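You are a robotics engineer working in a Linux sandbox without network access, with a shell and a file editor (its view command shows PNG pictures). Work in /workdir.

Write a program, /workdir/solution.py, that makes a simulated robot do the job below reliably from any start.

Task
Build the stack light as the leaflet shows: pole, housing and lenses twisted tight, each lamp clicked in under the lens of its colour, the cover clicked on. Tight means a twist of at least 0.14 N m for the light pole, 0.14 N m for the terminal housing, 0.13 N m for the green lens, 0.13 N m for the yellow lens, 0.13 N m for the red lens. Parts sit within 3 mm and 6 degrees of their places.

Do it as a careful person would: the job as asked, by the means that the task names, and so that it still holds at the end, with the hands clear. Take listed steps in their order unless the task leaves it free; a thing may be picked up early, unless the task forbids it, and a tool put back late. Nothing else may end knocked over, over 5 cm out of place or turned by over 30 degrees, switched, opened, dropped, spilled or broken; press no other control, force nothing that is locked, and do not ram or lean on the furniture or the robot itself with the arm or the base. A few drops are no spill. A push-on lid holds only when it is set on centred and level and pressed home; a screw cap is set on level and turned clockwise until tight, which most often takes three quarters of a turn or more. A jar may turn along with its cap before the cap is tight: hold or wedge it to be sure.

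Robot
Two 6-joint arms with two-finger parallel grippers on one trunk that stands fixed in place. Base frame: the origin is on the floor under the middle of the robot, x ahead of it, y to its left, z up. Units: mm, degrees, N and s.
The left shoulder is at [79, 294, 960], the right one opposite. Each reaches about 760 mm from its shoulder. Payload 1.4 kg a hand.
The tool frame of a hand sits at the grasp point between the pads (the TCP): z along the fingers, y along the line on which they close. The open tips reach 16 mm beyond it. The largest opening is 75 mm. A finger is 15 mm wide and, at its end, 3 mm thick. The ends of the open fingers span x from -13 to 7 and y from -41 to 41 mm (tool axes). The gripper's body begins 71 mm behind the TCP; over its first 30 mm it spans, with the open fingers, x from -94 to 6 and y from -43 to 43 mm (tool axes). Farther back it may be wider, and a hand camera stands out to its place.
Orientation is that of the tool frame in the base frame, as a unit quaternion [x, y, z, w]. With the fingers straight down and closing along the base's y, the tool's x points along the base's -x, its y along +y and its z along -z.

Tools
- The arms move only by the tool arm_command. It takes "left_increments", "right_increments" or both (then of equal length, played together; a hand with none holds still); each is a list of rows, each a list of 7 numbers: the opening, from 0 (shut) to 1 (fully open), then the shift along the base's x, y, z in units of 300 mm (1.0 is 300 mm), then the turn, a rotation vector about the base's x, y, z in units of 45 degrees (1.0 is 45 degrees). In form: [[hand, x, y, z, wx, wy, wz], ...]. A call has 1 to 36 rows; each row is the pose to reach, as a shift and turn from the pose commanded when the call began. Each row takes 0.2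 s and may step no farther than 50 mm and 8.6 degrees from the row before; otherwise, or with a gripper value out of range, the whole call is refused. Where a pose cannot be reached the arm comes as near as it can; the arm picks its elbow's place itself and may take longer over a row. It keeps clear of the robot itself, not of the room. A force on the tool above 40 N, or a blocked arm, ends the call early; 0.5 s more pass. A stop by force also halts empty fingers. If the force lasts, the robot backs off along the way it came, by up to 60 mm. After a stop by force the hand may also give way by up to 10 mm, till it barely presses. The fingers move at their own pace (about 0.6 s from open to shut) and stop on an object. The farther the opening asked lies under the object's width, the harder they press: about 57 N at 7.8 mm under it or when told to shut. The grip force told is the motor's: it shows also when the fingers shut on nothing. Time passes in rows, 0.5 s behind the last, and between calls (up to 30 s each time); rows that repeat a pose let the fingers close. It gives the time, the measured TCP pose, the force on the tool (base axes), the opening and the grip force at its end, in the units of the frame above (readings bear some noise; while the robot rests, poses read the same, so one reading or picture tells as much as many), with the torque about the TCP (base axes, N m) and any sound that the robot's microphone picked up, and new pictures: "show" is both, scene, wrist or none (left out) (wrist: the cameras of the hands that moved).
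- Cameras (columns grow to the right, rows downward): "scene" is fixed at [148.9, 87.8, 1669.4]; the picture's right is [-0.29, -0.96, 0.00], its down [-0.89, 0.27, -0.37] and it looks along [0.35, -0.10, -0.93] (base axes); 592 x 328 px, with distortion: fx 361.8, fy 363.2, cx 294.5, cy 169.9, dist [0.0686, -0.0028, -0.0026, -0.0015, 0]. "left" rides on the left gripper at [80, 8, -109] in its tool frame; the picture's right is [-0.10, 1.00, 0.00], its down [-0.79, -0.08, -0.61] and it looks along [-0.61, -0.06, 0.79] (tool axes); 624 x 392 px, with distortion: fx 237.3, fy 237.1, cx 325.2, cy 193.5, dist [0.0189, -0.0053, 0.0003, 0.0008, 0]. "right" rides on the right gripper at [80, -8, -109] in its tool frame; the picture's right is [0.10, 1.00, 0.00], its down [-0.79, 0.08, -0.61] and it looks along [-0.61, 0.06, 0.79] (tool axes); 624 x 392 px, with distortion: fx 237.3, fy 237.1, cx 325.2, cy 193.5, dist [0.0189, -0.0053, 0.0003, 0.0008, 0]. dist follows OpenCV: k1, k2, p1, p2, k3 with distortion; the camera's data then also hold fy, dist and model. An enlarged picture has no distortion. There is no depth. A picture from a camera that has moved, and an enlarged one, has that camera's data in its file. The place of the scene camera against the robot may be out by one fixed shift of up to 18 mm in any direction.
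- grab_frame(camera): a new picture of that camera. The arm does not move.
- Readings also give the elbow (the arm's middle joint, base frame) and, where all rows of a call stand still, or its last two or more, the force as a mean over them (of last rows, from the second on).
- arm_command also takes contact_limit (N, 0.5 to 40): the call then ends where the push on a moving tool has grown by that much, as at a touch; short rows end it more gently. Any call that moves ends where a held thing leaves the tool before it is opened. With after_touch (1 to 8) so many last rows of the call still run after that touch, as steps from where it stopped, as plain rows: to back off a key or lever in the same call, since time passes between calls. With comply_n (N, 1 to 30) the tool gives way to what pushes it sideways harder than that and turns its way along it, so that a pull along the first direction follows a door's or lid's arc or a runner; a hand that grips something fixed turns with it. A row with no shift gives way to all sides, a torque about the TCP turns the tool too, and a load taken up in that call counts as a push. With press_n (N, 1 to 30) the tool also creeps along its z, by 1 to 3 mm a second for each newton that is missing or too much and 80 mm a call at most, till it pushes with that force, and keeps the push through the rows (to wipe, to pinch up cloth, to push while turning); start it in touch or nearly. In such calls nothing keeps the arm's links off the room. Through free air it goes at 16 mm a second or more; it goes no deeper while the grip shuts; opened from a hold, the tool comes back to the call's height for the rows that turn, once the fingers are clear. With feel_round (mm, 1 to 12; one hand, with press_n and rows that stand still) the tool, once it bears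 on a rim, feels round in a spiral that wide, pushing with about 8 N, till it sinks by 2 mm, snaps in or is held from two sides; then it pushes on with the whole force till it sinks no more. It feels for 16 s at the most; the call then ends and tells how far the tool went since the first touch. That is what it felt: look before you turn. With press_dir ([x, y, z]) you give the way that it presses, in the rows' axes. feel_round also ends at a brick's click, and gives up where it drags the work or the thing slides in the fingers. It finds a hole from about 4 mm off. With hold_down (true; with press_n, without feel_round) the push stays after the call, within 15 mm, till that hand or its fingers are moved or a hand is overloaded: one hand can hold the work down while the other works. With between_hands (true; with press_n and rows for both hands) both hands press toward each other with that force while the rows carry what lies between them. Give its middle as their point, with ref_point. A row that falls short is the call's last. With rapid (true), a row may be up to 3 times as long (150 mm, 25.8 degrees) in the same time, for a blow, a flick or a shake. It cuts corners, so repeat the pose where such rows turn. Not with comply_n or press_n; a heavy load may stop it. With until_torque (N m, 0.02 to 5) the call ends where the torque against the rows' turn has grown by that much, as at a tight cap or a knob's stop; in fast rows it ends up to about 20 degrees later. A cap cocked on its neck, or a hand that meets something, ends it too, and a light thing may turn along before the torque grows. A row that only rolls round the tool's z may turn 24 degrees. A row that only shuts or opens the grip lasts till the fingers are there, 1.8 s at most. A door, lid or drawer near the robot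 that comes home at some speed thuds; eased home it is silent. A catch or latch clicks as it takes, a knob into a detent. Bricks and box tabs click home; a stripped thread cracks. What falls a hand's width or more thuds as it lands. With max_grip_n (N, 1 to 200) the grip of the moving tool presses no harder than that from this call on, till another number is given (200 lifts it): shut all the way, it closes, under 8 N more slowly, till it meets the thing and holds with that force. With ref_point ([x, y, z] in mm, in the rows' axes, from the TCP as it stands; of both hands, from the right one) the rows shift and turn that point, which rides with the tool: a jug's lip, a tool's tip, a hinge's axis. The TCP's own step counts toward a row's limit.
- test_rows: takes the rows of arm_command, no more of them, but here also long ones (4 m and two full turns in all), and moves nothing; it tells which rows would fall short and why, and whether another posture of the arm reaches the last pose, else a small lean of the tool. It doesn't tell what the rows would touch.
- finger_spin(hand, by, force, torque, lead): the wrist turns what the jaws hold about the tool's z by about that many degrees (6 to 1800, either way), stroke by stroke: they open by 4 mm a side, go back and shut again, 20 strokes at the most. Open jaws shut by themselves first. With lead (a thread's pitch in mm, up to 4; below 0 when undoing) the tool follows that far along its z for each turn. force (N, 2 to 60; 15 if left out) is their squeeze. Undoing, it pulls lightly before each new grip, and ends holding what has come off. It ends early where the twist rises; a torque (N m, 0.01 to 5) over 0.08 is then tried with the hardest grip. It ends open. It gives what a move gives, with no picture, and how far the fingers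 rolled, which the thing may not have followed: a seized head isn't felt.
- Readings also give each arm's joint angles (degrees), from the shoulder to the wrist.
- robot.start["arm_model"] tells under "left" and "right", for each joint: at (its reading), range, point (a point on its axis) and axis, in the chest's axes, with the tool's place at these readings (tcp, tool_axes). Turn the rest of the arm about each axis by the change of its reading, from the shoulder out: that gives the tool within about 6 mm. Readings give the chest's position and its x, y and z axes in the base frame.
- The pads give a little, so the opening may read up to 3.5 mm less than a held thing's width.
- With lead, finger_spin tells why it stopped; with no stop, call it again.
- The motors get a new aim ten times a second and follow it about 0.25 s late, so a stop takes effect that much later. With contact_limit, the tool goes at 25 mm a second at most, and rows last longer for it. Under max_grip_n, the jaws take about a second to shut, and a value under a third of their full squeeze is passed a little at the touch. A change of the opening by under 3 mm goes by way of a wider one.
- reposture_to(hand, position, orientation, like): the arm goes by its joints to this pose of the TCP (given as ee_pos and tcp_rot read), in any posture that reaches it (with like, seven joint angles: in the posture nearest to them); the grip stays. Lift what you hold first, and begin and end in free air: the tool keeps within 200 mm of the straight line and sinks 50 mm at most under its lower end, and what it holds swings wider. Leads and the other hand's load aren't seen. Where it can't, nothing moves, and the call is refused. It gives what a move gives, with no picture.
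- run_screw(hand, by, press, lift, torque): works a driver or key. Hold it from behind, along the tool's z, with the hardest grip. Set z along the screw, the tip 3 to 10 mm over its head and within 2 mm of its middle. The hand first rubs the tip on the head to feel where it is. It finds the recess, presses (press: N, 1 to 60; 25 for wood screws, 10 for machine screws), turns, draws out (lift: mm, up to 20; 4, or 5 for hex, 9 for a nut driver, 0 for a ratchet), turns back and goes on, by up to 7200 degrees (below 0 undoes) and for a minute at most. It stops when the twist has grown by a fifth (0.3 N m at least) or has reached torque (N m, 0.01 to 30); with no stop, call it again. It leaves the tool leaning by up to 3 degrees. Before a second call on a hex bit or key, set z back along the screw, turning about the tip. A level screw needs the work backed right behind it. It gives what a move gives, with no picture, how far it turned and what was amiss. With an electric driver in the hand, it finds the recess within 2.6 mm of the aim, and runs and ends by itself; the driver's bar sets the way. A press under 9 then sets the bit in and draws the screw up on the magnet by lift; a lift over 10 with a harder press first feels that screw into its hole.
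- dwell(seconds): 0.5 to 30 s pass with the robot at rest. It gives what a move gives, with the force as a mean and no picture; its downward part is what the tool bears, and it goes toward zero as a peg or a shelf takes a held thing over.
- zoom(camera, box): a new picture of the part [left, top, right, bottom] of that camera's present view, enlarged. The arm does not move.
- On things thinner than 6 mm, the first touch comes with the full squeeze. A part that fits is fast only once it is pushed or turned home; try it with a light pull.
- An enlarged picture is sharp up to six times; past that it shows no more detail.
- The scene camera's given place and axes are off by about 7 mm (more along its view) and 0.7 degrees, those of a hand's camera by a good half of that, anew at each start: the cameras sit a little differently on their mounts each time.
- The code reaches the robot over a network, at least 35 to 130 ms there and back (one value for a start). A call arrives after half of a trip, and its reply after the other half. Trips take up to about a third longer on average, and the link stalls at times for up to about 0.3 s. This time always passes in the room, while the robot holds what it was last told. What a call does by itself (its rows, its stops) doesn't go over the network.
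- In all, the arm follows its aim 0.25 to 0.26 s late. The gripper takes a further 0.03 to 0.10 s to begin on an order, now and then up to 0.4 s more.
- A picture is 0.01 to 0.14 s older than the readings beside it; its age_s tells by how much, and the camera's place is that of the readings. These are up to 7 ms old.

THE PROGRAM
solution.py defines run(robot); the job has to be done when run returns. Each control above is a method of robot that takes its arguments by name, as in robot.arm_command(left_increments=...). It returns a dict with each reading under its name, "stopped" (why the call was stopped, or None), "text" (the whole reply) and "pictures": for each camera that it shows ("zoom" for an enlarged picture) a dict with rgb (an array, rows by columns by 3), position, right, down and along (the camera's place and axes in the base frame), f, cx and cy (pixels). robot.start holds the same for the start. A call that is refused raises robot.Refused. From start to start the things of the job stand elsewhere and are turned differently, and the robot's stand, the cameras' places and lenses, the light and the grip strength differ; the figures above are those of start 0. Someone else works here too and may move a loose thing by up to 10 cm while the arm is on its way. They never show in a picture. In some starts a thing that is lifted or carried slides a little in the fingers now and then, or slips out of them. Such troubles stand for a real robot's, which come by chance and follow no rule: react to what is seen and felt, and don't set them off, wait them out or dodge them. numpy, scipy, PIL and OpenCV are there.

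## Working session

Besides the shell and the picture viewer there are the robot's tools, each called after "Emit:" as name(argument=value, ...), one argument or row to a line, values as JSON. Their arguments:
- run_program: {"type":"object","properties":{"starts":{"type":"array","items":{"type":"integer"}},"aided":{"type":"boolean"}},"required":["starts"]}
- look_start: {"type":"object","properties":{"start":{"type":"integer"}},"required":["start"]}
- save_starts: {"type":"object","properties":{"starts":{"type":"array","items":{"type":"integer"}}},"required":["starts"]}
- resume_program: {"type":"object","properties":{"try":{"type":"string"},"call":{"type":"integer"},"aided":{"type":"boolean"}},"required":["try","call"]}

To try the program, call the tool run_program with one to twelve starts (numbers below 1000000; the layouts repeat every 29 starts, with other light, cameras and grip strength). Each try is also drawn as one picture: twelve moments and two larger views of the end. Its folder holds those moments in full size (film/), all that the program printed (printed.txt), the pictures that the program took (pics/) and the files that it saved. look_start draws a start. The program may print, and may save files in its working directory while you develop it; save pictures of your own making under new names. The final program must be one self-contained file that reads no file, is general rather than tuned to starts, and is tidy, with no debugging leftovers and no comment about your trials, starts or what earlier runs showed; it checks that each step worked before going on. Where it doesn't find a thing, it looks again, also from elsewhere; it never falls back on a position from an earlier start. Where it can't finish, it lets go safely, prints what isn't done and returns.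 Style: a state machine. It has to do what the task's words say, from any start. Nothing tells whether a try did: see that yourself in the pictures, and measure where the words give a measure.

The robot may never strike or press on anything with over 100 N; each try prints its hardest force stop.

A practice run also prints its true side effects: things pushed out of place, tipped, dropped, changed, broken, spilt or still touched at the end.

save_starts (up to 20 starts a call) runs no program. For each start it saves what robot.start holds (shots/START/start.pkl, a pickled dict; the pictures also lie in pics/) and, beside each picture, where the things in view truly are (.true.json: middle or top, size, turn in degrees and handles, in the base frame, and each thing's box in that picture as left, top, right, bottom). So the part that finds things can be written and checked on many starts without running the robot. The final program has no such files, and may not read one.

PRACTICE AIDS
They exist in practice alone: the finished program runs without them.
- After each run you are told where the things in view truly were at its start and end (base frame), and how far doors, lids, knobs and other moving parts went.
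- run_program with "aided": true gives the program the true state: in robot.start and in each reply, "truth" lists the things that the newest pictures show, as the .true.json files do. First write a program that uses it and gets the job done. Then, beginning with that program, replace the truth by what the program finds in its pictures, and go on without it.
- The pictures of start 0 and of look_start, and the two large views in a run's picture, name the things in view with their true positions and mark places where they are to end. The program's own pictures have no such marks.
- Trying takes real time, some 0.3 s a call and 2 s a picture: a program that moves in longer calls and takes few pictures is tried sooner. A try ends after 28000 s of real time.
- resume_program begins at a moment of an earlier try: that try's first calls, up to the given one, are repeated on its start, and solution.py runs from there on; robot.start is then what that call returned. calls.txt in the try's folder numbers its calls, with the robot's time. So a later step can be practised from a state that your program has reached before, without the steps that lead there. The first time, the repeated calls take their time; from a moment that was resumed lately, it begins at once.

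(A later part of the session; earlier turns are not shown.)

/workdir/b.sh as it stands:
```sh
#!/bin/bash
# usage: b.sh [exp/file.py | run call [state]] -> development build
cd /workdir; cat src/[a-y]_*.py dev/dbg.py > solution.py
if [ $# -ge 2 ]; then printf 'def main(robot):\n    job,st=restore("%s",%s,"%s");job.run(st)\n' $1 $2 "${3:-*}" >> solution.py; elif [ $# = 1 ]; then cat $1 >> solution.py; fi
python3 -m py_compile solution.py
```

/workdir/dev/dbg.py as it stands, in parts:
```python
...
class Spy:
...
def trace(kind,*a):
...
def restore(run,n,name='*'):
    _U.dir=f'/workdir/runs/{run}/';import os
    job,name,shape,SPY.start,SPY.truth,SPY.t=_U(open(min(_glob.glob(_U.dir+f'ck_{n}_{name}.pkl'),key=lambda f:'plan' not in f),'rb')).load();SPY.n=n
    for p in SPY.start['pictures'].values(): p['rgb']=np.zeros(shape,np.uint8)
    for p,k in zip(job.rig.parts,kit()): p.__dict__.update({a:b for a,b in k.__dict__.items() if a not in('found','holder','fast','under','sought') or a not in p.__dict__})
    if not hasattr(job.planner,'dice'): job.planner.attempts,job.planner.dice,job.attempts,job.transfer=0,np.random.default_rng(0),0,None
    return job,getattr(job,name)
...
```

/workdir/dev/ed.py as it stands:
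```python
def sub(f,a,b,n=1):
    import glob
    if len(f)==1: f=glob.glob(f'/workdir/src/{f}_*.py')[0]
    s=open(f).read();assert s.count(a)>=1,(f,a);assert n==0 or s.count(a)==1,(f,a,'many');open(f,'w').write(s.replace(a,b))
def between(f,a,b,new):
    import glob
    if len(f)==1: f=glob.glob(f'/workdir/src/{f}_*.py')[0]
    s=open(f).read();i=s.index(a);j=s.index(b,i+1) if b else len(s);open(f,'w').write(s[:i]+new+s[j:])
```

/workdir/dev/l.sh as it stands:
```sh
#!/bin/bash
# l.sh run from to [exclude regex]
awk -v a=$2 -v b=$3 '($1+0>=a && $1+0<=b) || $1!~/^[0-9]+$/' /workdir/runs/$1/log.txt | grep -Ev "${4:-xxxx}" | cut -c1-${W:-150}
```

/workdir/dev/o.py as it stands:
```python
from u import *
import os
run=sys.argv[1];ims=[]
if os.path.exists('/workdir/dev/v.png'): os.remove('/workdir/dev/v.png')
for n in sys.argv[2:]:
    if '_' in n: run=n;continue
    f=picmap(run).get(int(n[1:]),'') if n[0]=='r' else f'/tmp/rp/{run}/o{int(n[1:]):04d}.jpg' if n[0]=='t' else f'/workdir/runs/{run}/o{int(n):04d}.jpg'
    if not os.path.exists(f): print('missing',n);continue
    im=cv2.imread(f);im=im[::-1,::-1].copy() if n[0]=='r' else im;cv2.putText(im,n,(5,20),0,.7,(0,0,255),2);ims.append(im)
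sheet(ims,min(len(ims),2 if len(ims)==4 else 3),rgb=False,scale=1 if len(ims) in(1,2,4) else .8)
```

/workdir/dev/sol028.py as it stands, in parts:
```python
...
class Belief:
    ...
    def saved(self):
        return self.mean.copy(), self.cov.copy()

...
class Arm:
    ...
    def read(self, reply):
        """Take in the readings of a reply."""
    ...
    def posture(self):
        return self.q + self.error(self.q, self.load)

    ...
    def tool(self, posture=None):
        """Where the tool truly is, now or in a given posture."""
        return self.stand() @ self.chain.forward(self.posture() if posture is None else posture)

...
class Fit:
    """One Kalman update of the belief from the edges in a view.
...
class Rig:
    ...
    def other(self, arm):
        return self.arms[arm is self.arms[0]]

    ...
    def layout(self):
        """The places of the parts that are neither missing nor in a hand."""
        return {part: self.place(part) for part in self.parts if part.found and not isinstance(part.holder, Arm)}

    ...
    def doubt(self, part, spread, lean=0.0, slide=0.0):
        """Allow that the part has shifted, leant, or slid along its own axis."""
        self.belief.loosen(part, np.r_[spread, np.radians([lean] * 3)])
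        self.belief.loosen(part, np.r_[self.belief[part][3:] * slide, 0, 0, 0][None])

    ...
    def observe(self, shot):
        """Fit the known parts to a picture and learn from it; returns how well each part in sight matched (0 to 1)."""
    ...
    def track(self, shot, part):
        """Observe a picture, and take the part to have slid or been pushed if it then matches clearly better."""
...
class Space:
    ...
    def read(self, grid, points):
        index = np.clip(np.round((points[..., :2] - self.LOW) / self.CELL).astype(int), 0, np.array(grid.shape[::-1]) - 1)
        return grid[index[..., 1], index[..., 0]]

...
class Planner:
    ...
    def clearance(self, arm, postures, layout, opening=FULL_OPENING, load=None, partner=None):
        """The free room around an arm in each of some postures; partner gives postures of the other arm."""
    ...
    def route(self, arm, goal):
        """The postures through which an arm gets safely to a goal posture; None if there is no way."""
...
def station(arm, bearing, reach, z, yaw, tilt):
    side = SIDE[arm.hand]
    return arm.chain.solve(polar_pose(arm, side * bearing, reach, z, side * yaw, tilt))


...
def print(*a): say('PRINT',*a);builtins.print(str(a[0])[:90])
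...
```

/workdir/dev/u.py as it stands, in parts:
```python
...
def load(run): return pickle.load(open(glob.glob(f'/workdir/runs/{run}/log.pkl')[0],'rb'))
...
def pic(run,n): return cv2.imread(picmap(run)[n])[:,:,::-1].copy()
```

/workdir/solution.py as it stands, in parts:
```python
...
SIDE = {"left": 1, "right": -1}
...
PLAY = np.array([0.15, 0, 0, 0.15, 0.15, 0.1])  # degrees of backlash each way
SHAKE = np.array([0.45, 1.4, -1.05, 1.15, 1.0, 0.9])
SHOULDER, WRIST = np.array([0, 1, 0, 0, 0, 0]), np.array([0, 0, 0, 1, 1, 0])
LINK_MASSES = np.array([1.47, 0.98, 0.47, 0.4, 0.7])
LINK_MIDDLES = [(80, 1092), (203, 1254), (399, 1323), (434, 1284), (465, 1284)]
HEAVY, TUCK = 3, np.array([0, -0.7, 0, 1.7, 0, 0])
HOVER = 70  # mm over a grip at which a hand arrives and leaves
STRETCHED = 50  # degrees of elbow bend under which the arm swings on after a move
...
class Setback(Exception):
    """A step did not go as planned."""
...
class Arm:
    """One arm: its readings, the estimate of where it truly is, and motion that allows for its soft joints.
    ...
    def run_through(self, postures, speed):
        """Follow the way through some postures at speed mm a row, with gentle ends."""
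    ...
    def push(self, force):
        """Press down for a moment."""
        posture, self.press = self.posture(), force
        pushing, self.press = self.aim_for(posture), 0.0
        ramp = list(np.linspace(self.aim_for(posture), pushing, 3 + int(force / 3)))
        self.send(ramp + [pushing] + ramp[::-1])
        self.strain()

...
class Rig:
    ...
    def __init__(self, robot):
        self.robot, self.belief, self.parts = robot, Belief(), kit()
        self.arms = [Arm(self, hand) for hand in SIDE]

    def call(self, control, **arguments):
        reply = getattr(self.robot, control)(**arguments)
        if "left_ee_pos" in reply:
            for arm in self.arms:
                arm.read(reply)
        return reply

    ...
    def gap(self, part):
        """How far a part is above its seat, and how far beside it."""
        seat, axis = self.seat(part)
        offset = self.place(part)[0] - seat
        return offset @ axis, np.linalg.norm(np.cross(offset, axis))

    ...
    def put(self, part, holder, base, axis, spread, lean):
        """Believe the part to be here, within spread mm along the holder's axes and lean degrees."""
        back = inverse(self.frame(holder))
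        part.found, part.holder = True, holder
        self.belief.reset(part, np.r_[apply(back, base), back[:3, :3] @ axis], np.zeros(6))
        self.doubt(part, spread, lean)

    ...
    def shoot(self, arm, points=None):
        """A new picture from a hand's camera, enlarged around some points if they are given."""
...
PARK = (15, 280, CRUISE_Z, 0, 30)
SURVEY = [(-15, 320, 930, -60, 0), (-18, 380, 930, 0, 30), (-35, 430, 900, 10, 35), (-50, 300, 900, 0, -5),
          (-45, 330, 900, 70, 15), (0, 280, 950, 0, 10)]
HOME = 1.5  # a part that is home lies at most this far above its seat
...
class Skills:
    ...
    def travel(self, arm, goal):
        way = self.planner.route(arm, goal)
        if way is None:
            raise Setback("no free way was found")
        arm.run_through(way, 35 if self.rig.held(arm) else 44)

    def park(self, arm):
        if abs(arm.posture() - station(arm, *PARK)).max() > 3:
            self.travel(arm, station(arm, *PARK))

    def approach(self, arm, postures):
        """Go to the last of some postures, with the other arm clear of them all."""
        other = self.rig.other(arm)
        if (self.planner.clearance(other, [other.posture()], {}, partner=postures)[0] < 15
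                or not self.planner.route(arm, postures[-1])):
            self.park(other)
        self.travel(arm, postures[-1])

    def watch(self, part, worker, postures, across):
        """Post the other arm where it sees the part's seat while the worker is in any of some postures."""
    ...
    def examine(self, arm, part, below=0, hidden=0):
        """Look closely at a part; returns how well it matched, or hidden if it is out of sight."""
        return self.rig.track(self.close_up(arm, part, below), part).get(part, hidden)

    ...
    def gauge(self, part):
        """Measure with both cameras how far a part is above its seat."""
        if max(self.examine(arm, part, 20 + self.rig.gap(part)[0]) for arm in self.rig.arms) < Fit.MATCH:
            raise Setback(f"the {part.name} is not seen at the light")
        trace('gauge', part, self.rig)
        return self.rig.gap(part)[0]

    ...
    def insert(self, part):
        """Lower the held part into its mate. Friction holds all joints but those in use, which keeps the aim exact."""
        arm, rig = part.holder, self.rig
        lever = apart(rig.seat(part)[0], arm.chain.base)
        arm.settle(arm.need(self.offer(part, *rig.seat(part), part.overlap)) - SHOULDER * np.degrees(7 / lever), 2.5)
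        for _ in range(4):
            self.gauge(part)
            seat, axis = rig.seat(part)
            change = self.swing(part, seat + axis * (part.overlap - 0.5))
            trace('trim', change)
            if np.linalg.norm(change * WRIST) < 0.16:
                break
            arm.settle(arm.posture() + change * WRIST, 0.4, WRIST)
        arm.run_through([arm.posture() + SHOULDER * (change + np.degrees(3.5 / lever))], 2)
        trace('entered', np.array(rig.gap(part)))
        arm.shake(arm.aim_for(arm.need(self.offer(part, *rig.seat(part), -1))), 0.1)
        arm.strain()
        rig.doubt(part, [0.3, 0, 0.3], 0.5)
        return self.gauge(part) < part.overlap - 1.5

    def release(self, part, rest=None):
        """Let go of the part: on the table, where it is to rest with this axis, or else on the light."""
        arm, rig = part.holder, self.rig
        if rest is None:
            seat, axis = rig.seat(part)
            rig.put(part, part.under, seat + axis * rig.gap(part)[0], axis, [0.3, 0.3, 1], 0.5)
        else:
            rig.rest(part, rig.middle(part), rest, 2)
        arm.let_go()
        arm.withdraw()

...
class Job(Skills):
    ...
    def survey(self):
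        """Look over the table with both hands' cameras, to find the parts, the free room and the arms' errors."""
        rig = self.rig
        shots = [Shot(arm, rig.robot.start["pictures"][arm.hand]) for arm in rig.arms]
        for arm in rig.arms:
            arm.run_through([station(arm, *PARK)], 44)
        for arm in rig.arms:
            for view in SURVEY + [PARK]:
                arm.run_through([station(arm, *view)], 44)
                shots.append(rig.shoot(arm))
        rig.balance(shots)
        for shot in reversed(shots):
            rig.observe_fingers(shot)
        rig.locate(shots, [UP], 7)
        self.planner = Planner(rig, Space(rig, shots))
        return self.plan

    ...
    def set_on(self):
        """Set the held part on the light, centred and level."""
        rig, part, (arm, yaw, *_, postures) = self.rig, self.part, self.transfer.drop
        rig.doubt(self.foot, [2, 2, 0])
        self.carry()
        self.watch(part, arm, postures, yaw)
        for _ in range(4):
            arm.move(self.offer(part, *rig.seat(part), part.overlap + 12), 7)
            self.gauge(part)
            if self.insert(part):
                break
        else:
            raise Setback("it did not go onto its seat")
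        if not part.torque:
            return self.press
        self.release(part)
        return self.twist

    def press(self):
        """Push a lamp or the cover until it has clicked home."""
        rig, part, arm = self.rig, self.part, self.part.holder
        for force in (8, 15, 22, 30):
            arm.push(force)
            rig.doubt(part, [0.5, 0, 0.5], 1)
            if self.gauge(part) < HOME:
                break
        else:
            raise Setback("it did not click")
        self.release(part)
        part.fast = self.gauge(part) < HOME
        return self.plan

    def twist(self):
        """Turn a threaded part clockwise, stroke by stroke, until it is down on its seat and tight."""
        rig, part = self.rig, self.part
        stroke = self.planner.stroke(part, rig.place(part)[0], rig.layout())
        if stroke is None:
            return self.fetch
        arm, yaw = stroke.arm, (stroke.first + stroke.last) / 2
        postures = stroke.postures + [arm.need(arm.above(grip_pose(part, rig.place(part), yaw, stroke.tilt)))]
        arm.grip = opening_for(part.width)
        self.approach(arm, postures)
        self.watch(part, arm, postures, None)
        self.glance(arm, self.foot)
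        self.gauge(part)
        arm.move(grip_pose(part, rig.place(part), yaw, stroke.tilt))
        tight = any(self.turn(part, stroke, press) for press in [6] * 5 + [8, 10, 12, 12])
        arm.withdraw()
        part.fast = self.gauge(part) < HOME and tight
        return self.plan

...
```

View /workdir/dev/v.png

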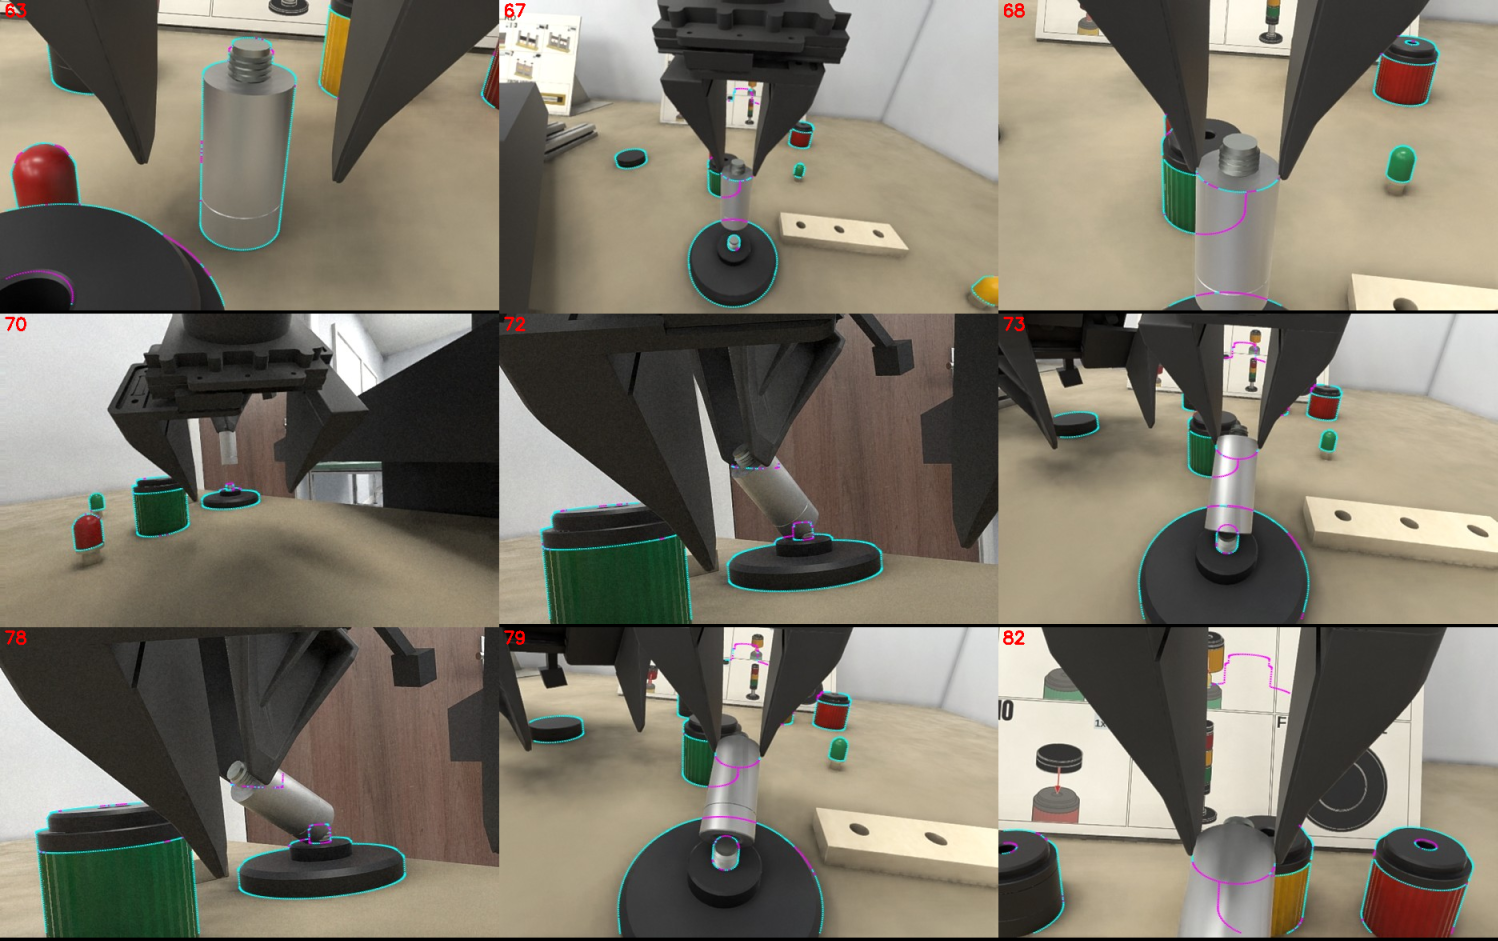

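```bash
cd /workdir/dev && ls; cat ed.py; cat u.py | head -60; grep -l "/tmp/rp" *.py
```

```text
cal1.pkl
cal1.py
cal2.py
cal3.pkl
cal3.py
cal4.py
cams.pkl
ck.py
dbg.py
e1.py
e2.py
ed.py
ev.py
fing.py
fing2.py
j2.py
j3.py
jl.py
kin0.py
l.sh
lay.py
lay2.py
o.py
off.py
ov.py
prof.py
proj0.py
reach.py
rec.py
rp.py
rs.py
sheet.py
sheet0.png
sheet1.png
sheet2.png
sol022.py
sol026.py
sol027.py
sol028.py
src022
src025
sv.pkl
t1.py
t10.py
t11.py
t12.py
t13.py
t14.py
t15.py
t16.py
t17.py
t18.py
t19.py
t2.py
t20.py
t21.py
t22.py
t23.py
t24.py
t25.py
t26.py
t27.py
t28.py
t3.py
t4.py
t5.py
t6.py
t7.py
t8.py
t9.py
u.py
v.png
v1.png
v2.png
def sub(f,a,b,n=1):
    import glob
    if len(f)==1: f=glob.glob(f'/workdir/src/{f}_*.py')[0]
    s=open(f).read();assert s.count(a)>=1,(f,a);assert n==0 or s.count(a)==1,(f,a,'many');open(f,'w').write(s.replace(a,b))
def between(f,a,b,new):
    import glob
    if len(f)==1: f=glob.glob(f'/workdir/src/{f}_*.py')[0]
    s=open(f).read();i=s.index(a);j=s.index(b,i+1) if b else len(s);open(f,'w').write(s[:i]+new+s[j:])
import pickle, numpy as np, cv2, glob, json, sys
def load(run): return pickle.load(open(glob.glob(f'/workdir/runs/{run}/log.pkl')[0],'rb'))
def sheet(ims,n=3,name='/workdir/dev/v.png',scale=1,rgb=True):
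    H=max(i.shape[0] for i in ims);W=max(i.shape[1] for i in ims)
    ims=[np.pad(i,((0,H-i.shape[0]),(0,W-i.shape[1]),(0,0))) for i in ims]
    while len(ims)%n: ims.append(ims[0]*0)
    im=np.vstack([np.hstack(ims[i:i+n]) for i in range(0,len(ims),n)])
    if scale!=1: im=cv2.resize(im,None,fx=scale,fy=scale,interpolation=cv2.INTER_AREA if scale<1 else cv2.INTER_CUBIC)
    cv2.imwrite(name,im[:,:,::-1] if rgb else im)
def plot(series,title='',W=420,H=330,eq=False):
    im=np.full((H,W,3),255,np.uint8);P=np.vstack([np.c_[x,y] for x,y in series]);lo,hi=P.min(0),P.max(0);sp=hi-lo+1e-9
    if eq: sp=np.array([W-50,H-45])*max(sp/[W-50,H-45])
    f=lambda x,y:(int(40+(x-lo[0])/sp[0]*(W-50)),int(H-25-(y-lo[1])/sp[1]*(H-45)))
    for d in(0,1):
        st=10**np.floor(np.log10(sp[d]/2));st*=2 if sp[d]/st>9 else 1
        for v in np.arange(np.ceil(lo[d]/st),hi[d]/st+.01)*st:
            a,b=(f(v,lo[1]),f(v,hi[1])) if d==0 else (f(lo[0],v),f(hi[0],v))
            cv2.line(im,a,b,(220,220,220));cv2.putText(im,f'{v:.3g}',(a[0]-8,H-8) if d==0 else (2,a[1]+3),0,.35,(0,0,0))
    for (x,y),c in zip(series,[(0,0,255),(255,0,0),(0,160,0),(0,0,0),(200,0,200),(0,180,180)]*3):
        for p in zip(x,y): cv2.circle(im,f(*p),2,c,-1)
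    cv2.putText(im,title,(45,14),0,.5,(0,0,0));return im
import functools
@functools.lru_cache(None)
def picmap(run):
    L=load(run);ns=[n for n in sorted(L) if n and L[n][2] and L[n][2]['pictures']]
    fs=[f for f in sorted(glob.glob(f'/workdir/runs/{run}/pics/*.png'),key=lambda f:int(f.split('/')[-1].split('_')[0])) if '/000_' not in f]
    fs=fs[len(fs)-len(ns):];return dict(zip(ns,fs))
def pic(run,n): return cv2.imread(picmap(run)[n])[:,:,::-1].copy()
o.py
rp.py
rs.py
```

```bash
cd /workdir/dev && grep -h JUMP ../runs/02[5-8]_*/log.txt | cut -c1-120 | head -70
```

```text
108 226s JUMP light pole 0.72 0.89 [ 0.03  0.03 -0.41  0.01  0.02  0.  ]
602 1225s JUMP yellow lens 0.59 0.98 [-0.88  0.06 -0.62  0.03 -0.   -0.03]
353 720s JUMP green lamp 0.79 0.92 [-0.04 -0.06  0.51 -0.01  0.    0.01]
82 176s JUMP light foot 0.68 0.81 [ 0.47 -0.01  0.68  0.   -0.   -0.  ]
243 507s JUMP terminal housing 0.28 0.96 [-1.26 -0.    0.76 -0.    0.    0.  ]
799 1611s JUMP top cover 0.25 1.0 [-0.01  0.02  0.05 -0.   -0.   -0.  ]
471 944s JUMP yellow lamp 0.46 0.75 [ 0.16 -0.08  0.54  0.01  0.   -0.01]
208 440s JUMP terminal housing 0.49 0.89 [-1.04  0.01  0.35  0.02 -0.   -0.01]
495 968s JUMP yellow lens 0.72 0.95 [ 0.85  0.01 -0.1  -0.03 -0.    0.01]
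633 1301s JUMP red lamp 0.64 0.84 [-0.53 -0.08  1.54 -0.01 -0.    0.01]
220 469s JUMP terminal housing 0.11 0.98 [ 8.77  0.69 21.65  0.   -0.06 -0.  ]
432 900s JUMP green lens 0.8 0.94 [ 1.39  0.47 -0.   -0.   -0.    0.  ]
818 1653s JUMP top cover 0.26 1.0 [-0.04  0.02 -0.06  0.04 -0.18 -0.  ]
819 1653s JUMP top cover 0.46 0.98 [-0.26  0.03  0.56 -0.04  0.17  0.06]
39 96s JUMP light foot 0.21 0.91 [ 2.86  1.52  0.    0.   -0.   -0.  ]
455 923s JUMP yellow lamp 0.33 0.73 [-0.16  0.1   1.03  0.01 -0.01 -0.  ]
821 1646s JUMP top cover 0.16 0.91 [-1.61  0.07  0.86  0.06  0.   -0.07]
68 149s JUMP light pole 0.48 0.71 [ -8.66   0.22 -19.74  -0.    -0.01   0.  ]
72 160s JUMP light pole 0.15 0.5 [ 0.2   0.01  0.64 -0.    0.    0.  ]
413 901s JUMP terminal housing 0.65 0.8 [-0.09 -0.06 -0.56 -0.    0.05 -0.  ]
919 1904s JUMP top cover 0.26 1.0 [-0.01  0.02  0.07  0.   -0.   -0.  ]
```

```bash
cd /workdir/dev && cat rp.py; cat rs.py; grep -h "slipped\|left the tool" ../runs/02[2-8]_*/log.txt | grep PRINT | cut -c1-120; grep -H inhand ../runs/02[5-8]_*/log.txt | wc -l
```

```text
"""rp.py tag run[:from-to]... : open-loop replay of the recorded rig operations with the present sources"""
from u import *
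import os,types
np.set_printoptions(precision=2,suppress=True,linewidth=200,legacy='1.25')
def module():
    S=types.ModuleType('S');exec(compile(''.join(open(f).read() for f in sorted(glob.glob('/workdir/src/[a-y]_*.py')))+os.environ.get('PATCH',''),'S','exec'),S.__dict__);return S
def short(p):
    n=getattr(p,'name',p);return {'light foot':'F','light pole':'P','terminal housing':'H','top cover':'C'}.get(n) or (n[0].upper() if 'lens' in n else n[0])
def replay(S,run,stop=1e9,hook=None):
    L=load(run);OPS=pickle.load(open(f'/workdir/runs/{run}/ops.pkl','rb'));os.makedirs(f'/tmp/rp/{run}',exist_ok=True)
    rig=S.Rig(types.SimpleNamespace(start=L[0][2]));N={p.name:p for p in rig.parts}|{a.hand:a for a in rig.arms}|{None:None};shots={};out=[];cur={};truth={};state=''
    def trace(kind,*a):
        if kind=='observe': cur['obs']=a
        if kind=='JUMP': cur['jump']=a
    S.trace=trace
    for n,op,a in OPS:
        if n>stop: break
        for t in (L[n][2] or {}).get('truth',[]): truth[t['name'].replace(' insert','')]=t
        if op=='state': state=a
        elif op=='__init__' and a:
            p=L[0][2]['pictures'][a[1]] if a[0]==0 else {**list(L[n][2]['pictures'].values())[0],'rgb':pic(run,n)};shots[a]=S.Shot(N[a[1]],p)
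            for k in [k for k in shots if k[0]<n-40]: del shots[k]
        elif op=='read': N[a[0]].press=a[1];N[a[0]].read(L[n][2])
        elif op=='strain': N[a].strain()
        elif op=='doubt': rig.doubt(N[a[0]],*a[1])
        elif op=='lose': rig.lose(N[a])
        elif op=='balance': rig.balance([shots[k] for k in a])
        elif op=='observe_fingers': rig.observe_fingers(shots[a])
        elif op=='locate': rig.locate([shots[k] for k in a[0]],[S.UP] if len(a[1])==1 or len(a[1][0])==1 else S.RESTS,a[1][-1])
        elif op=='put':
            p,h=N[a[0]],N[a[1]];b,ax=rig.place(p)
            if h is None: b,ax=[*b[:2],740],S.UP
            elif isinstance(h,S.Part): s,ax=rig.seat(p);b=s+ax*rig.gap(p)[0]
            rig.put(p,h,b,ax,*a[4])
            if isinstance(h,S.Arm): rig.belief[p][[1,4]]=0
        elif op=='track':
            cur.clear();sh,p=shots[a[0]],N[a[1]];sc=rig.track(sh,p);_,outline,parts,_=cur['obs'];im=np.clip(sh.view.rgb,0,255).astype(np.uint8)
            for k,(e,_) in outline(sh.view).items():
                q=parts[k];d,w=e.locate(4);px=sh.view.focal/e.points[:,2].mean();sp=e.pixels-e.pixels.mean(0);outw=np.sign((sp*e.normals).sum(1));b,ax=rig.place(q)
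                c=S.apply(S.inverse(sh.arm.camera()),[b,b+ax*q.height]);u=S.unit(np.diff(sh.view.pixels(c),axis=0)[0]);nn=e.normals*outw[:,None];cs=nn@u;sn=nn@[u[1],-u[0]]
                med=lambda m:np.median((d*outw)[m&(w>0)])/px if (m&(w>0)).sum()>5 else np.nan
                t=truth.get(q.name)
                out.append(dict(run=run,n=n,state=state,part=short(q),main=q is p,hold='t' if q.holder is None else 's' if isinstance(q.holder,S.Part) else 'h' if q.holder.hand==sh.arm.hand else 'o',px=px,score=sc.get(q,np.nan),
                  side=(med(sn>.9)+med(sn<-.9))/2,top=med(cs>.7),bot=med(cs<-.7),jump=cur.get('jump') if q is p else None,err=b+ax*q.height/2-t['centre'] if t else None,gap=rig.gap(q) if q.under and q.under.found else None,z=t and t['centre'][2]))
                for pt,dd,ww in zip(e.pixels,d,w): cv2.circle(im,tuple(int(a) for a in pt*16),7,(255,0,255) if ww==0 else (0,255,255) if abs(dd)<1 else (0,0,255),-1,cv2.LINE_AA,4)
            cv2.imwrite(f'/tmp/rp/{run}/o{n:04d}.jpg',im[::-1,::-1,::-1],[1,90])
            if hook: hook(n,rig,sh,sc)
    return out,rig,shots
def one(r):
    run,_,stop=r.partition(':');return replay(module(),run,int(stop or 1e9))[0]
if __name__=='__main__':
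    import multiprocessing as mp
    with mp.Pool(2) as P: out=sum(P.map(one,sys.argv[2:],1),[])
    pickle.dump(out,open(f'/tmp/rp/{sys.argv[1]}.pkl','wb'))
from u import *
import collections,warnings;warnings.simplefilter('ignore')
np.set_printoptions(precision=2,suppress=True,linewidth=200,legacy='1.25')
O=pickle.load(open(f'/tmp/rp/{sys.argv[1]}.pkl','rb'));G=collections.defaultdict(list)
for o in O:
    if o['main'] and o['px']>1.9: G[{'g':'lamp','y':'lamp','r':'lamp','G':'lens','Y':'lens','R':'lens'}.get(o['part'],o['part']),o['hold']].append(o)
for k in sorted(G):
    g=G[k];f=lambda a:[o[a] for o in g]
    print(*k,len(g),'score',np.nanpercentile(f('score'),[0,10,50]),*[f'{a} {np.nanmedian(f(a)):.2f}±{np.nanstd(f(a)):.2f}' for a in('side','top','bot')],'jumps',sum(o['jump'] is not None for o in g))
print('low:',*[f"{o['run'][9:]}/{o['n']}{o['part']}{o['score']:.2f}" for o in O if o['main'] and o['score']<.5][:70])
print('jump:',*[f"{o['run'][9:]}/{o['n']}{o['part']}{np.linalg.norm(o['jump'][3][:3]):.0f}" for o in O if o['jump']][:70])
230 496s PRINT pick (terminal housing): stopped in row 10 (left hand): the held thing left the tool; the commanded pose 
121 231s PRINT pick (light pole): stopped in row 10 (right hand): the held thing left the tool; the commanded pose is no
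45 101s PRINT pick (light foot): stopped in row 10 (left hand): the held thing left the tool; the commanded pose is now 
114 228s PRINT set_down (light foot): stopped in row 8 (left hand): the held thing left the tool; the commanded pose is 
302 612s PRINT set_on (terminal housing): stopped in row 10 (left hand): the held thing left the tool; the commanded pos
42 94s PRINT set_down (light foot): stopped in row 1 (left hand): the held thing left the tool; the commanded pose is no
218 466s PRINT pick (terminal housing): the terminal housing slipped out of the fingers
48 117s PRINT set_down (light foot): stopped in row 32 (left hand): the held thing left the tool; the commanded pose is 
745 1478s PRINT set_on (top cover): stopped in row 13 (left hand): the held thing left the tool; the commanded pose is n
39 92s PRINT pick (light foot): the terminal housing slipped out of the fingers
447
```

```bash
cd /workdir/dev && python3 - <<'P'
from ed import *
between('e','    def track(self, shot, part):','    def observe_fingers','''    def track(self, shot, part):
        """Observe a picture, and take the part to have slid or been pushed if it then matches clearly better."""
        before = self.belief.saved()
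        scores = self.observe(shot)
        if scores.get(part, 1) > 0.8:
            return scores
        best, bar = self.belief.saved(), max(scores[part] + 0.12, Fit.MATCH)
        for slide in (0, 9, 18, 27, 36) if isinstance(part.holder, Arm) else [0]:
            self.belief.restore(before)
            if part.holder is None:
                self.doubt(part, [12, 12, 0])
            else:
                self.belief[part][:3] -= slide * self.belief[part][3:]
                self.doubt(part, [2, 0.3, 2], 3, 4)
            others = self.observe(shot)
            if others.get(part, 0) > bar:
                trace('JUMP', part.name, scores[part], others[part], (self.belief.mean - before[0])[self.belief.slots[part]])
                scores, best, bar = others, self.belief.saved(), others[part] + 0.03
        self.belief.restore(best)
        return scores

''')
P
cat > t29.py <<'P'
"""t29.py run ck upto [state]: run the present sources against the recorded replies"""
from u import *
import os,types
run,ck,upto=sys.argv[1],int(sys.argv[2]),int(sys.argv[3]);L=load(run)
S=types.ModuleType('S');exec(compile(''.join(open(f).read() for f in sorted(glob.glob('/workdir/src/[a-y]_*.py'))+['dbg.py']),'S','exec'),S.__dict__)
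class End(BaseException): pass
class Fake:
    start=L[0][2];n=ck
    class Refused(Exception): pass
    def __getattr__(s,name):
        def f(**k):
            s.n+=1
            if s.n>upto or L[s.n][0]!=name: raise End
            r=dict(L[s.n][2]);r['pictures']={k:{**p,'rgb':pic(run,s.n)} for k,p in r['pictures'].items()};return r
        return f
S.SPY=S.Spy(Fake());S.LOGF=sys.stdout;S.SAVE=False;S.OUT=f'/tmp/rp/{run}';os.makedirs(S.OUT,exist_ok=True)
job,st=S.restore(run,ck,*sys.argv[4:5])
try: job.run(st)
except End: pass
P
python3 t29.py 028_start210 65 70; python3 t29.py 027_start107 218 223 | cut -c1-150;  W=170 ./l.sh 028_start211 36 46
```

```text
65 145s STATE set_on P  
67 149s obs right x1.0 F0.89 P0.52 g1.00 G0.95 y1.00 R1.00 C1.00
67 149s obs right x1.0 F0.89 P0.48 g1.00 G0.95 y1.00 R1.00 C1.00
67 149s obs right x1.0 F0.89 P0.57 g1.00 G0.95 y1.00 R1.00 C1.00
67 149s obs right x1.0 F0.99 P0.92 g1.00 G0.96 y1.00 R1.00 C1.00
67 149s JUMP light pole 0.52 0.92 [12.1  -0.01 25.14  0.01  0.   -0.  ]
67 149s obs right x1.0 F0.99 P0.96 g1.00 G0.96 y1.00 R1.00 C1.00
67 149s JUMP light pole 0.92 0.96 [11.93  0.01 25.78  0.    0.   -0.  ]
67 149s obs right x1.0 F0.99 P0.96 g1.00 G0.96 y1.00 R0.98 C1.00
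68 149s obs right x2.6 F1.00 P0.93 g1.00 G0.87 r0.92 R0.97
68 149s inhand [25.51 -0.06 59.78 -0.42  0.   -0.91]
70 156s obs left x1.0 F0.89 P1.00 g0.97 G0.95 r0.97
218 466s STATE plan H  F2 P2 H24t4 g4 G2 y3 Y2 r2 R3 C3
218 466s STATE put_back H  F2 P2 H24t4 g4 G2 y3 Y2 r2 R3 C3
218 466s STATE set_down H  F2 P2 H24t4 g4 G2 y3 Y2 r2 R3 C3
220 469s obs left x1.0 F1.00 P0.97 H0.11 g1.00 G1.00 R1.00 C1.00
220 469s obs left x1.0 F1.00 P0.97 H0.11 g1.00 G1.00 R1.00 C1.00
220 469s obs left x1.0 F1.00 P0.97 H0.98 g1.00 G1.00 y0.89 R1.00 C1.00
220 469s JUMP terminal housing 0.11 0.98 [ 8.84  0.69 21.5   0.   -0.06 -0.  ]
220 469s obs left x1.0 F1.00 P0.97 H0.98 g1.00 G1.00 y0.89 R1.00 C1.00
220 469s obs left x1.0 F1.00 P0.97 H0.98 g1.00 G1.00 y0.89 R1.00 C1.00
220 469s obs left x1.0 F1.00 P0.97 H0.99 g1.00 G1.00 y0.89 R1.00 C1.00
221 469s obs left x2.4 H0.94 G1.00 y1.00 R0.97
221 469s inhand [19.28  0.75 47.67 -0.43 -0.07 -0.89]
223 473s obs left x1.0 F0.97 P0.98 H0.99 g1.00 G1.00 y0.95 C1.00
37 87s obs left x2.5 F1.00 P0.92 H0.93 Y1.00 C1.00
37 87s pickmiss [-0.29 -0.16  1.14]
38 89s clasp 48.6 50.1
39 92s PRINT pick (light foot): the terminal housing slipped out of the fingers
39 92s STATE recover F  
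39 92s STATE plan F  
39 92s STATE put_back F  
39 92s STATE set_down F  
41 97s obs left x1.0 H0.14 G0.96
41 97s obs left x1.0 H0.11 G0.95
42 97s obs left x2.6 H0.21
42 97s obs left x2.6 H0.06
42 97s inhand [ 9.48  0.   26.52 -0.42  0.   -0.91]
44 101s obs left x1.0 H0.17 G0.98
44 101s obs left x1.0 H0.10 G0.98
45 105s settle l [-0.29 -2.43 -1.06  3.77 -0.41  0.59] [-0.49  1.15 18.18] 3 [9.45 4.81 0.57] -0.7
46 109s settle l [-0.26 -2.6  -0.72  3.24 -0.54  0.6 ] [-0.66  0.49 18.31] 3 [9.43 4.81 0.58] -0.7
```

```bash
cd /workdir/dev && python3 t29.py 028_start211 39 44 | cut -c1-150; python3 o.py 028_start211 t41 t42 t44;  W=170 ./l.sh 028_start211 47 60
```

```text
39 92s STATE plan F  
39 92s STATE put_back F  
39 92s STATE set_down F  
41 97s obs left x1.0 H0.14 G0.96
41 97s obs left x1.0 H0.11 G0.96
41 97s obs left x1.0 H0.19 G0.96
41 97s obs left x1.0 H0.97 G0.96
41 97s JUMP terminal housing 0.14 0.97 [12.68  1.31 23.62 -0.   -0.04  0.  ]
41 97s obs left x1.0 H0.97 G0.95
41 97s obs left x1.0 H0.95 G0.95
42 97s obs left x2.6 H0.91
42 97s inhand [22.2   1.52 50.25 -0.42 -0.05 -0.9 ]
44 101s obs left x1.0 H0.83 G0.98
47 112s settle l [-0.21 -2.58 -0.63  2.92 -0.66  0.56] [-0.72 -0.48 18.08] 3 [9.43 4.81 0.59] -0.7
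48 116s settle l [-0.21 -2.57 -0.57  2.68 -0.75  0.48] [-0.48 -1.06 17.95] 3 [9.43 4.82 0.59] -0.7
53 126s obs left x2.6 H0.65 G0.90
53 126s obs left x2.6 H0.65 G0.85
53 126s STATE plan F  
53 126s STATE fetch F  
53 126s STATE pick F F left t25>25 [390. 210. 740.   0.   0.   1.] 
55 130s obs left x1.0 F0.95 g1.00 y0.92 Y0.99 R0.98 C1.00
56 130s obs left x1.8 F0.95 y0.98 Y0.95 R1.00 C0.99
56 130s pickmiss [ 1.43 -2.58 74.46]
58 134s obs left x1.9 F0.95 C1.00
58 134s pickmiss [-1.89 -1.28 28.83]
60 139s settle l [-0.03 -0.01 -0.25  0.48 -0.13 -0.1 ] [-0.17 -0.01  0.71] 2.0 [10.01  4.71  0.81] -0.0
```

View /workdir/dev/v.png

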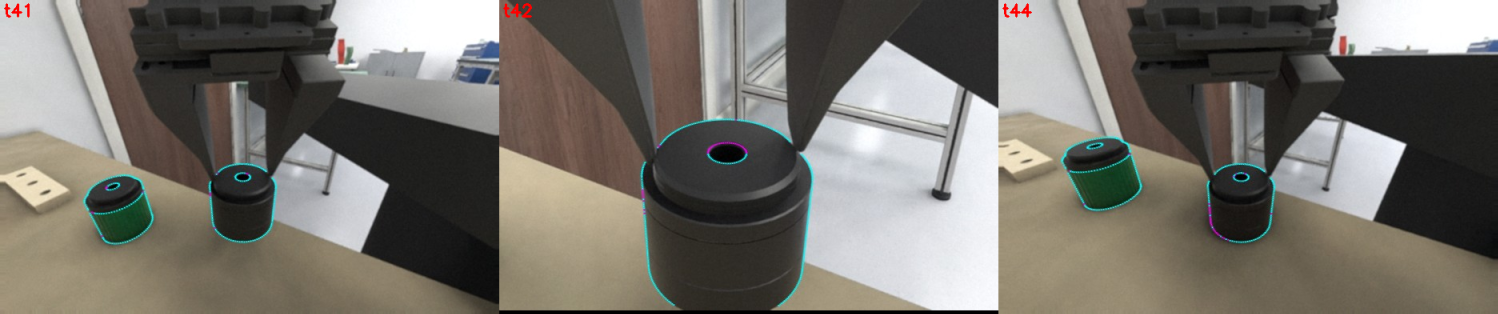

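```bash
cd /workdir/dev && cat ck.py; cat > t30.py <<'P'
from ck import *
job,st=get('028_start201',336,'pick') if 'get' in globals() else (None,None)
P
sed -n 1,12p t23.py
```

```text
from u import *
import types,io,time,os
sys.path.insert(0,'/workdir');import solution as S
S.SPY=types.SimpleNamespace(n=0,t=0,truth={});S.LOGF=sys.stdout
def cks(run,state): return sorted(int(f.split('ck_')[1].split('_')[0]) for f in glob.glob(f'/workdir/runs/{run}/ck_*_{state}.pkl'))
# plan-only walk through the whole job from each first checkpoint
from ck import *
import itertools
S.LOGF=open('/dev/null','w')
def walk(job):
    rig,pl=job.rig,job.planner;out=[];pl.site=None;job.part=job.foot;pl.attempts=0
    for p in rig.parts: p.fast=False
    def go(a,q):
        w=pl.route(a,q);a.q=q-a.error(a.q,a.load);a.load=a.loads(a.q);a.q=q-a.error(a.q,a.load)
        if w is None: out.append('!route')
    def watch(part,a,post,yaw):
        o=rig.other(a);q=pl.first_in_reach(o,pl.posts(a,rig.seat(part)[0],rig.layout(),post,yaw))
```

```bash
cd /workdir && ./b.sh && cd dev && cat > t30.py <<'P'
from ck import *
job,st=S.restore('028_start201',336,'pick');rig,pl=job.rig,job.planner
for a in rig.arms:
    o=rig.other(a);print(a.hand,a.tool()[:3,3],a.posture(),pl.route(a,S.station(a,*S.PARK)) is not None,pl.clearance(a,[a.posture()],rig.layout(),partner=[o.posture()]),pl.clearance(a,[S.station(a,*S.PARK)],rig.layout(),partner=[o.posture()]))
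P
python3 t30.py
```

```text
left [140.38  66.91 924.3 ] [ 79.78 -19.69 134.91  40.57 107.44  34.98] False [22.35] [120.25]
right [303.18 -52.84 904.64] [ 49.44  27.14  89.3   63.97  88.48 -45.33] True [22.35] [112.13]
```

```bash
cd /workdir/dev && python3 - <<'P'
from u import *
L=load('028_start209')
for n in (394,743,885):
    r=L[n][2];print({k:v for k,v in r.items() if not k.startswith(('left','right','chest','text','pictures'))},[l for l in r['text'].split('\n') if 'heard' in l])
P
grep -h heard ../runs/02[6-8]_*/log.txt | sed 's/.*heard/heard/' | sed 's/[0-9.]\+/N/g' | cut -c1-90 | sort | uniq -c
python3 - <<'P'
import glob,re,collections
c=collections.Counter()
for f in glob.glob('/workdir/runs/02[6-8]_*/log.txt'):
    st=None;k=0
    for l in open(f):
        w=l.split()
        if len(w)>4 and w[2]=='STATE':
            if st=='press': c[p,k-1,heard]+=1
            st,p,k,heard=w[3],w[4],0,None
        if ' gauge ' in l: k+=1
        if 'snap' in l: heard=k+1
print(sorted(c.items(),key=str))
P
```

```text
{'stopped': None, 'time': 792.9, 'heard': 'snap'} ['heard: snap']
{'stopped': 'stopped in row 13 (left hand): the held thing left the tool; the commanded pose is now the measured one', 'time': 1476.8, 'heard': 'thud', 'stopped in row 13 (left hand)': 'the held thing left the tool; the commanded pose is now the measured one'} ['heard: thud']
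{'stopped': None, 'time': 1775.7, 'heard': 'snap'} ['heard: snap']
    136 heard: snap']
      2 heard: thud', 'stopped in row N (left hand): the held thing left the tool; the commanded p
[(('C', 1, 1), 9), (('C', 1, None), 25), (('g', 1, 1), 15), (('g', 1, None), 19), (('r', 1, 1), 6), (('r', 1, None), 28), (('y', 1, 1), 12), (('y', 1, None), 22)]
```

```bash
cd /workdir/dev && python3 - <<'P'
from ed import *
sub('e','''        self.arms = [Arm(self, hand) for hand in SIDE]

''','''        self.arms = [Arm(self, hand) for hand in SIDE]
        self.clicked = False

''')
sub('e','''        reply = getattr(self.robot, control)(**arguments)
''','''        reply = getattr(self.robot, control)(**arguments)
        self.clicked |= "snap" in (reply.get("heard") or "")
''')
between('h','    def park(self, arm):','    def approach','''    def park(self, arm):
        """Draw an arm back, after the other one if that bars its way."""
        def parked(each):
            return abs(each.posture() - station(each, *PARK)).max() < 3

        free = parked(arm) or self.planner.route(arm, station(arm, *PARK))
        for each in [arm] if free else [self.rig.other(arm), arm]:
            if not parked(each):
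                self.travel(each, station(each, *PARK))

''')
sub('h','''        return self.gauge(part) < part.overlap - 1.5
''','''        return rig.clicked or self.gauge(part) < part.overlap - 1.5
''')
sub('h','''            rig.put(part, part.under, seat + axis * rig.gap(part)[0], axis, [0.3, 0.3, 1], 0.5)
''','''            gap = 0 if part.fast else rig.gap(part)[0]
            rig.put(part, part.under, seat + axis * gap, axis, [0.3, 0.3, 1], 0.5)
''')
sub('h','''        self.watch(part, arm, postures, yaw)
        for _ in range(4):
''','''        self.watch(part, arm, postures, yaw)
        rig.clicked = False
        for _ in range(4):
''')
between('h','    def press(self):','    def twist','''    def press(self):
        """Push a lamp or the cover until it is heard to click, or at the least is seen to be home."""
        rig, part, arm = self.rig, self.part, self.part.holder
        for force in (8, 15, 22, 30):
            arm.push(force)
            rig.doubt(part, [0.5, 0, 0.5], 1)
            if rig.clicked:
                break
        part.fast = rig.clicked or self.gauge(part) < HOME
        if not part.fast:
            raise Setback("it did not click")
        self.release(part)
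        self.examine(rig.other(arm), part, 20)
        return self.plan

''')
sub('h','''        for arm in rig.arms:
            arm.run_through([station(arm, *PARK)], 44)
        for arm in rig.arms:
            for view in SURVEY + [PARK]:
                arm.run_through([station(arm, *view)], 44)
                shots.append(rig.shoot(arm))
''','''
        def visit(arm, view):
            with contextlib.suppress(Setback):
                arm.run_through([station(arm, *view)], 44)

        for arm in rig.arms:
            visit(arm, PARK)
        for arm, view in itertools.product(rig.arms, SURVEY + [PARK]):
            visit(arm, view)
            shots.append(rig.shoot(arm))
''')
sub('h','slipped out of the fingers','has slipped in the fingers')
sub('c','''HEAVY, TUCK = 3, np.array([0, -0.7, 0, 1.7, 0, 0])
''','''HEAVY = 3  # N of load from which a leaning wrist sags
TUCK = np.array([0, -0.7, 0, 1.7, 0, 0])  # joint turns that bring the fingers a degree nearer to straight down
''')
sub('c','''SHAKE = np.array([0.45, 1.4, -1.05, 1.15, 1.0, 0.9])
''','''SHAKE = np.array([0.45, 1.4, -1.05, 1.15, 1.0, 0.9])  # each joint's share in a shake that frees them all
''')
sub('c','''LINK_MASSES = np.array([1.47, 0.98, 0.47, 0.4, 0.7])
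LINK_MIDDLES = [(80, 1092), (203, 1254), (399, 1323), (434, 1284), (465, 1284)]
''','''LINK_MASSES = np.array([1.47, 0.98, 0.47, 0.4, 0.7])  # kg
LINK_MIDDLES = [(80, 1092), (203, 1254), (399, 1323), (434, 1284), (465, 1284)]  # x and z at the rest angles
''')
P
cd .. && ./b.sh && cp solution.py dev/sol029.py
```

```text
(no output)
```

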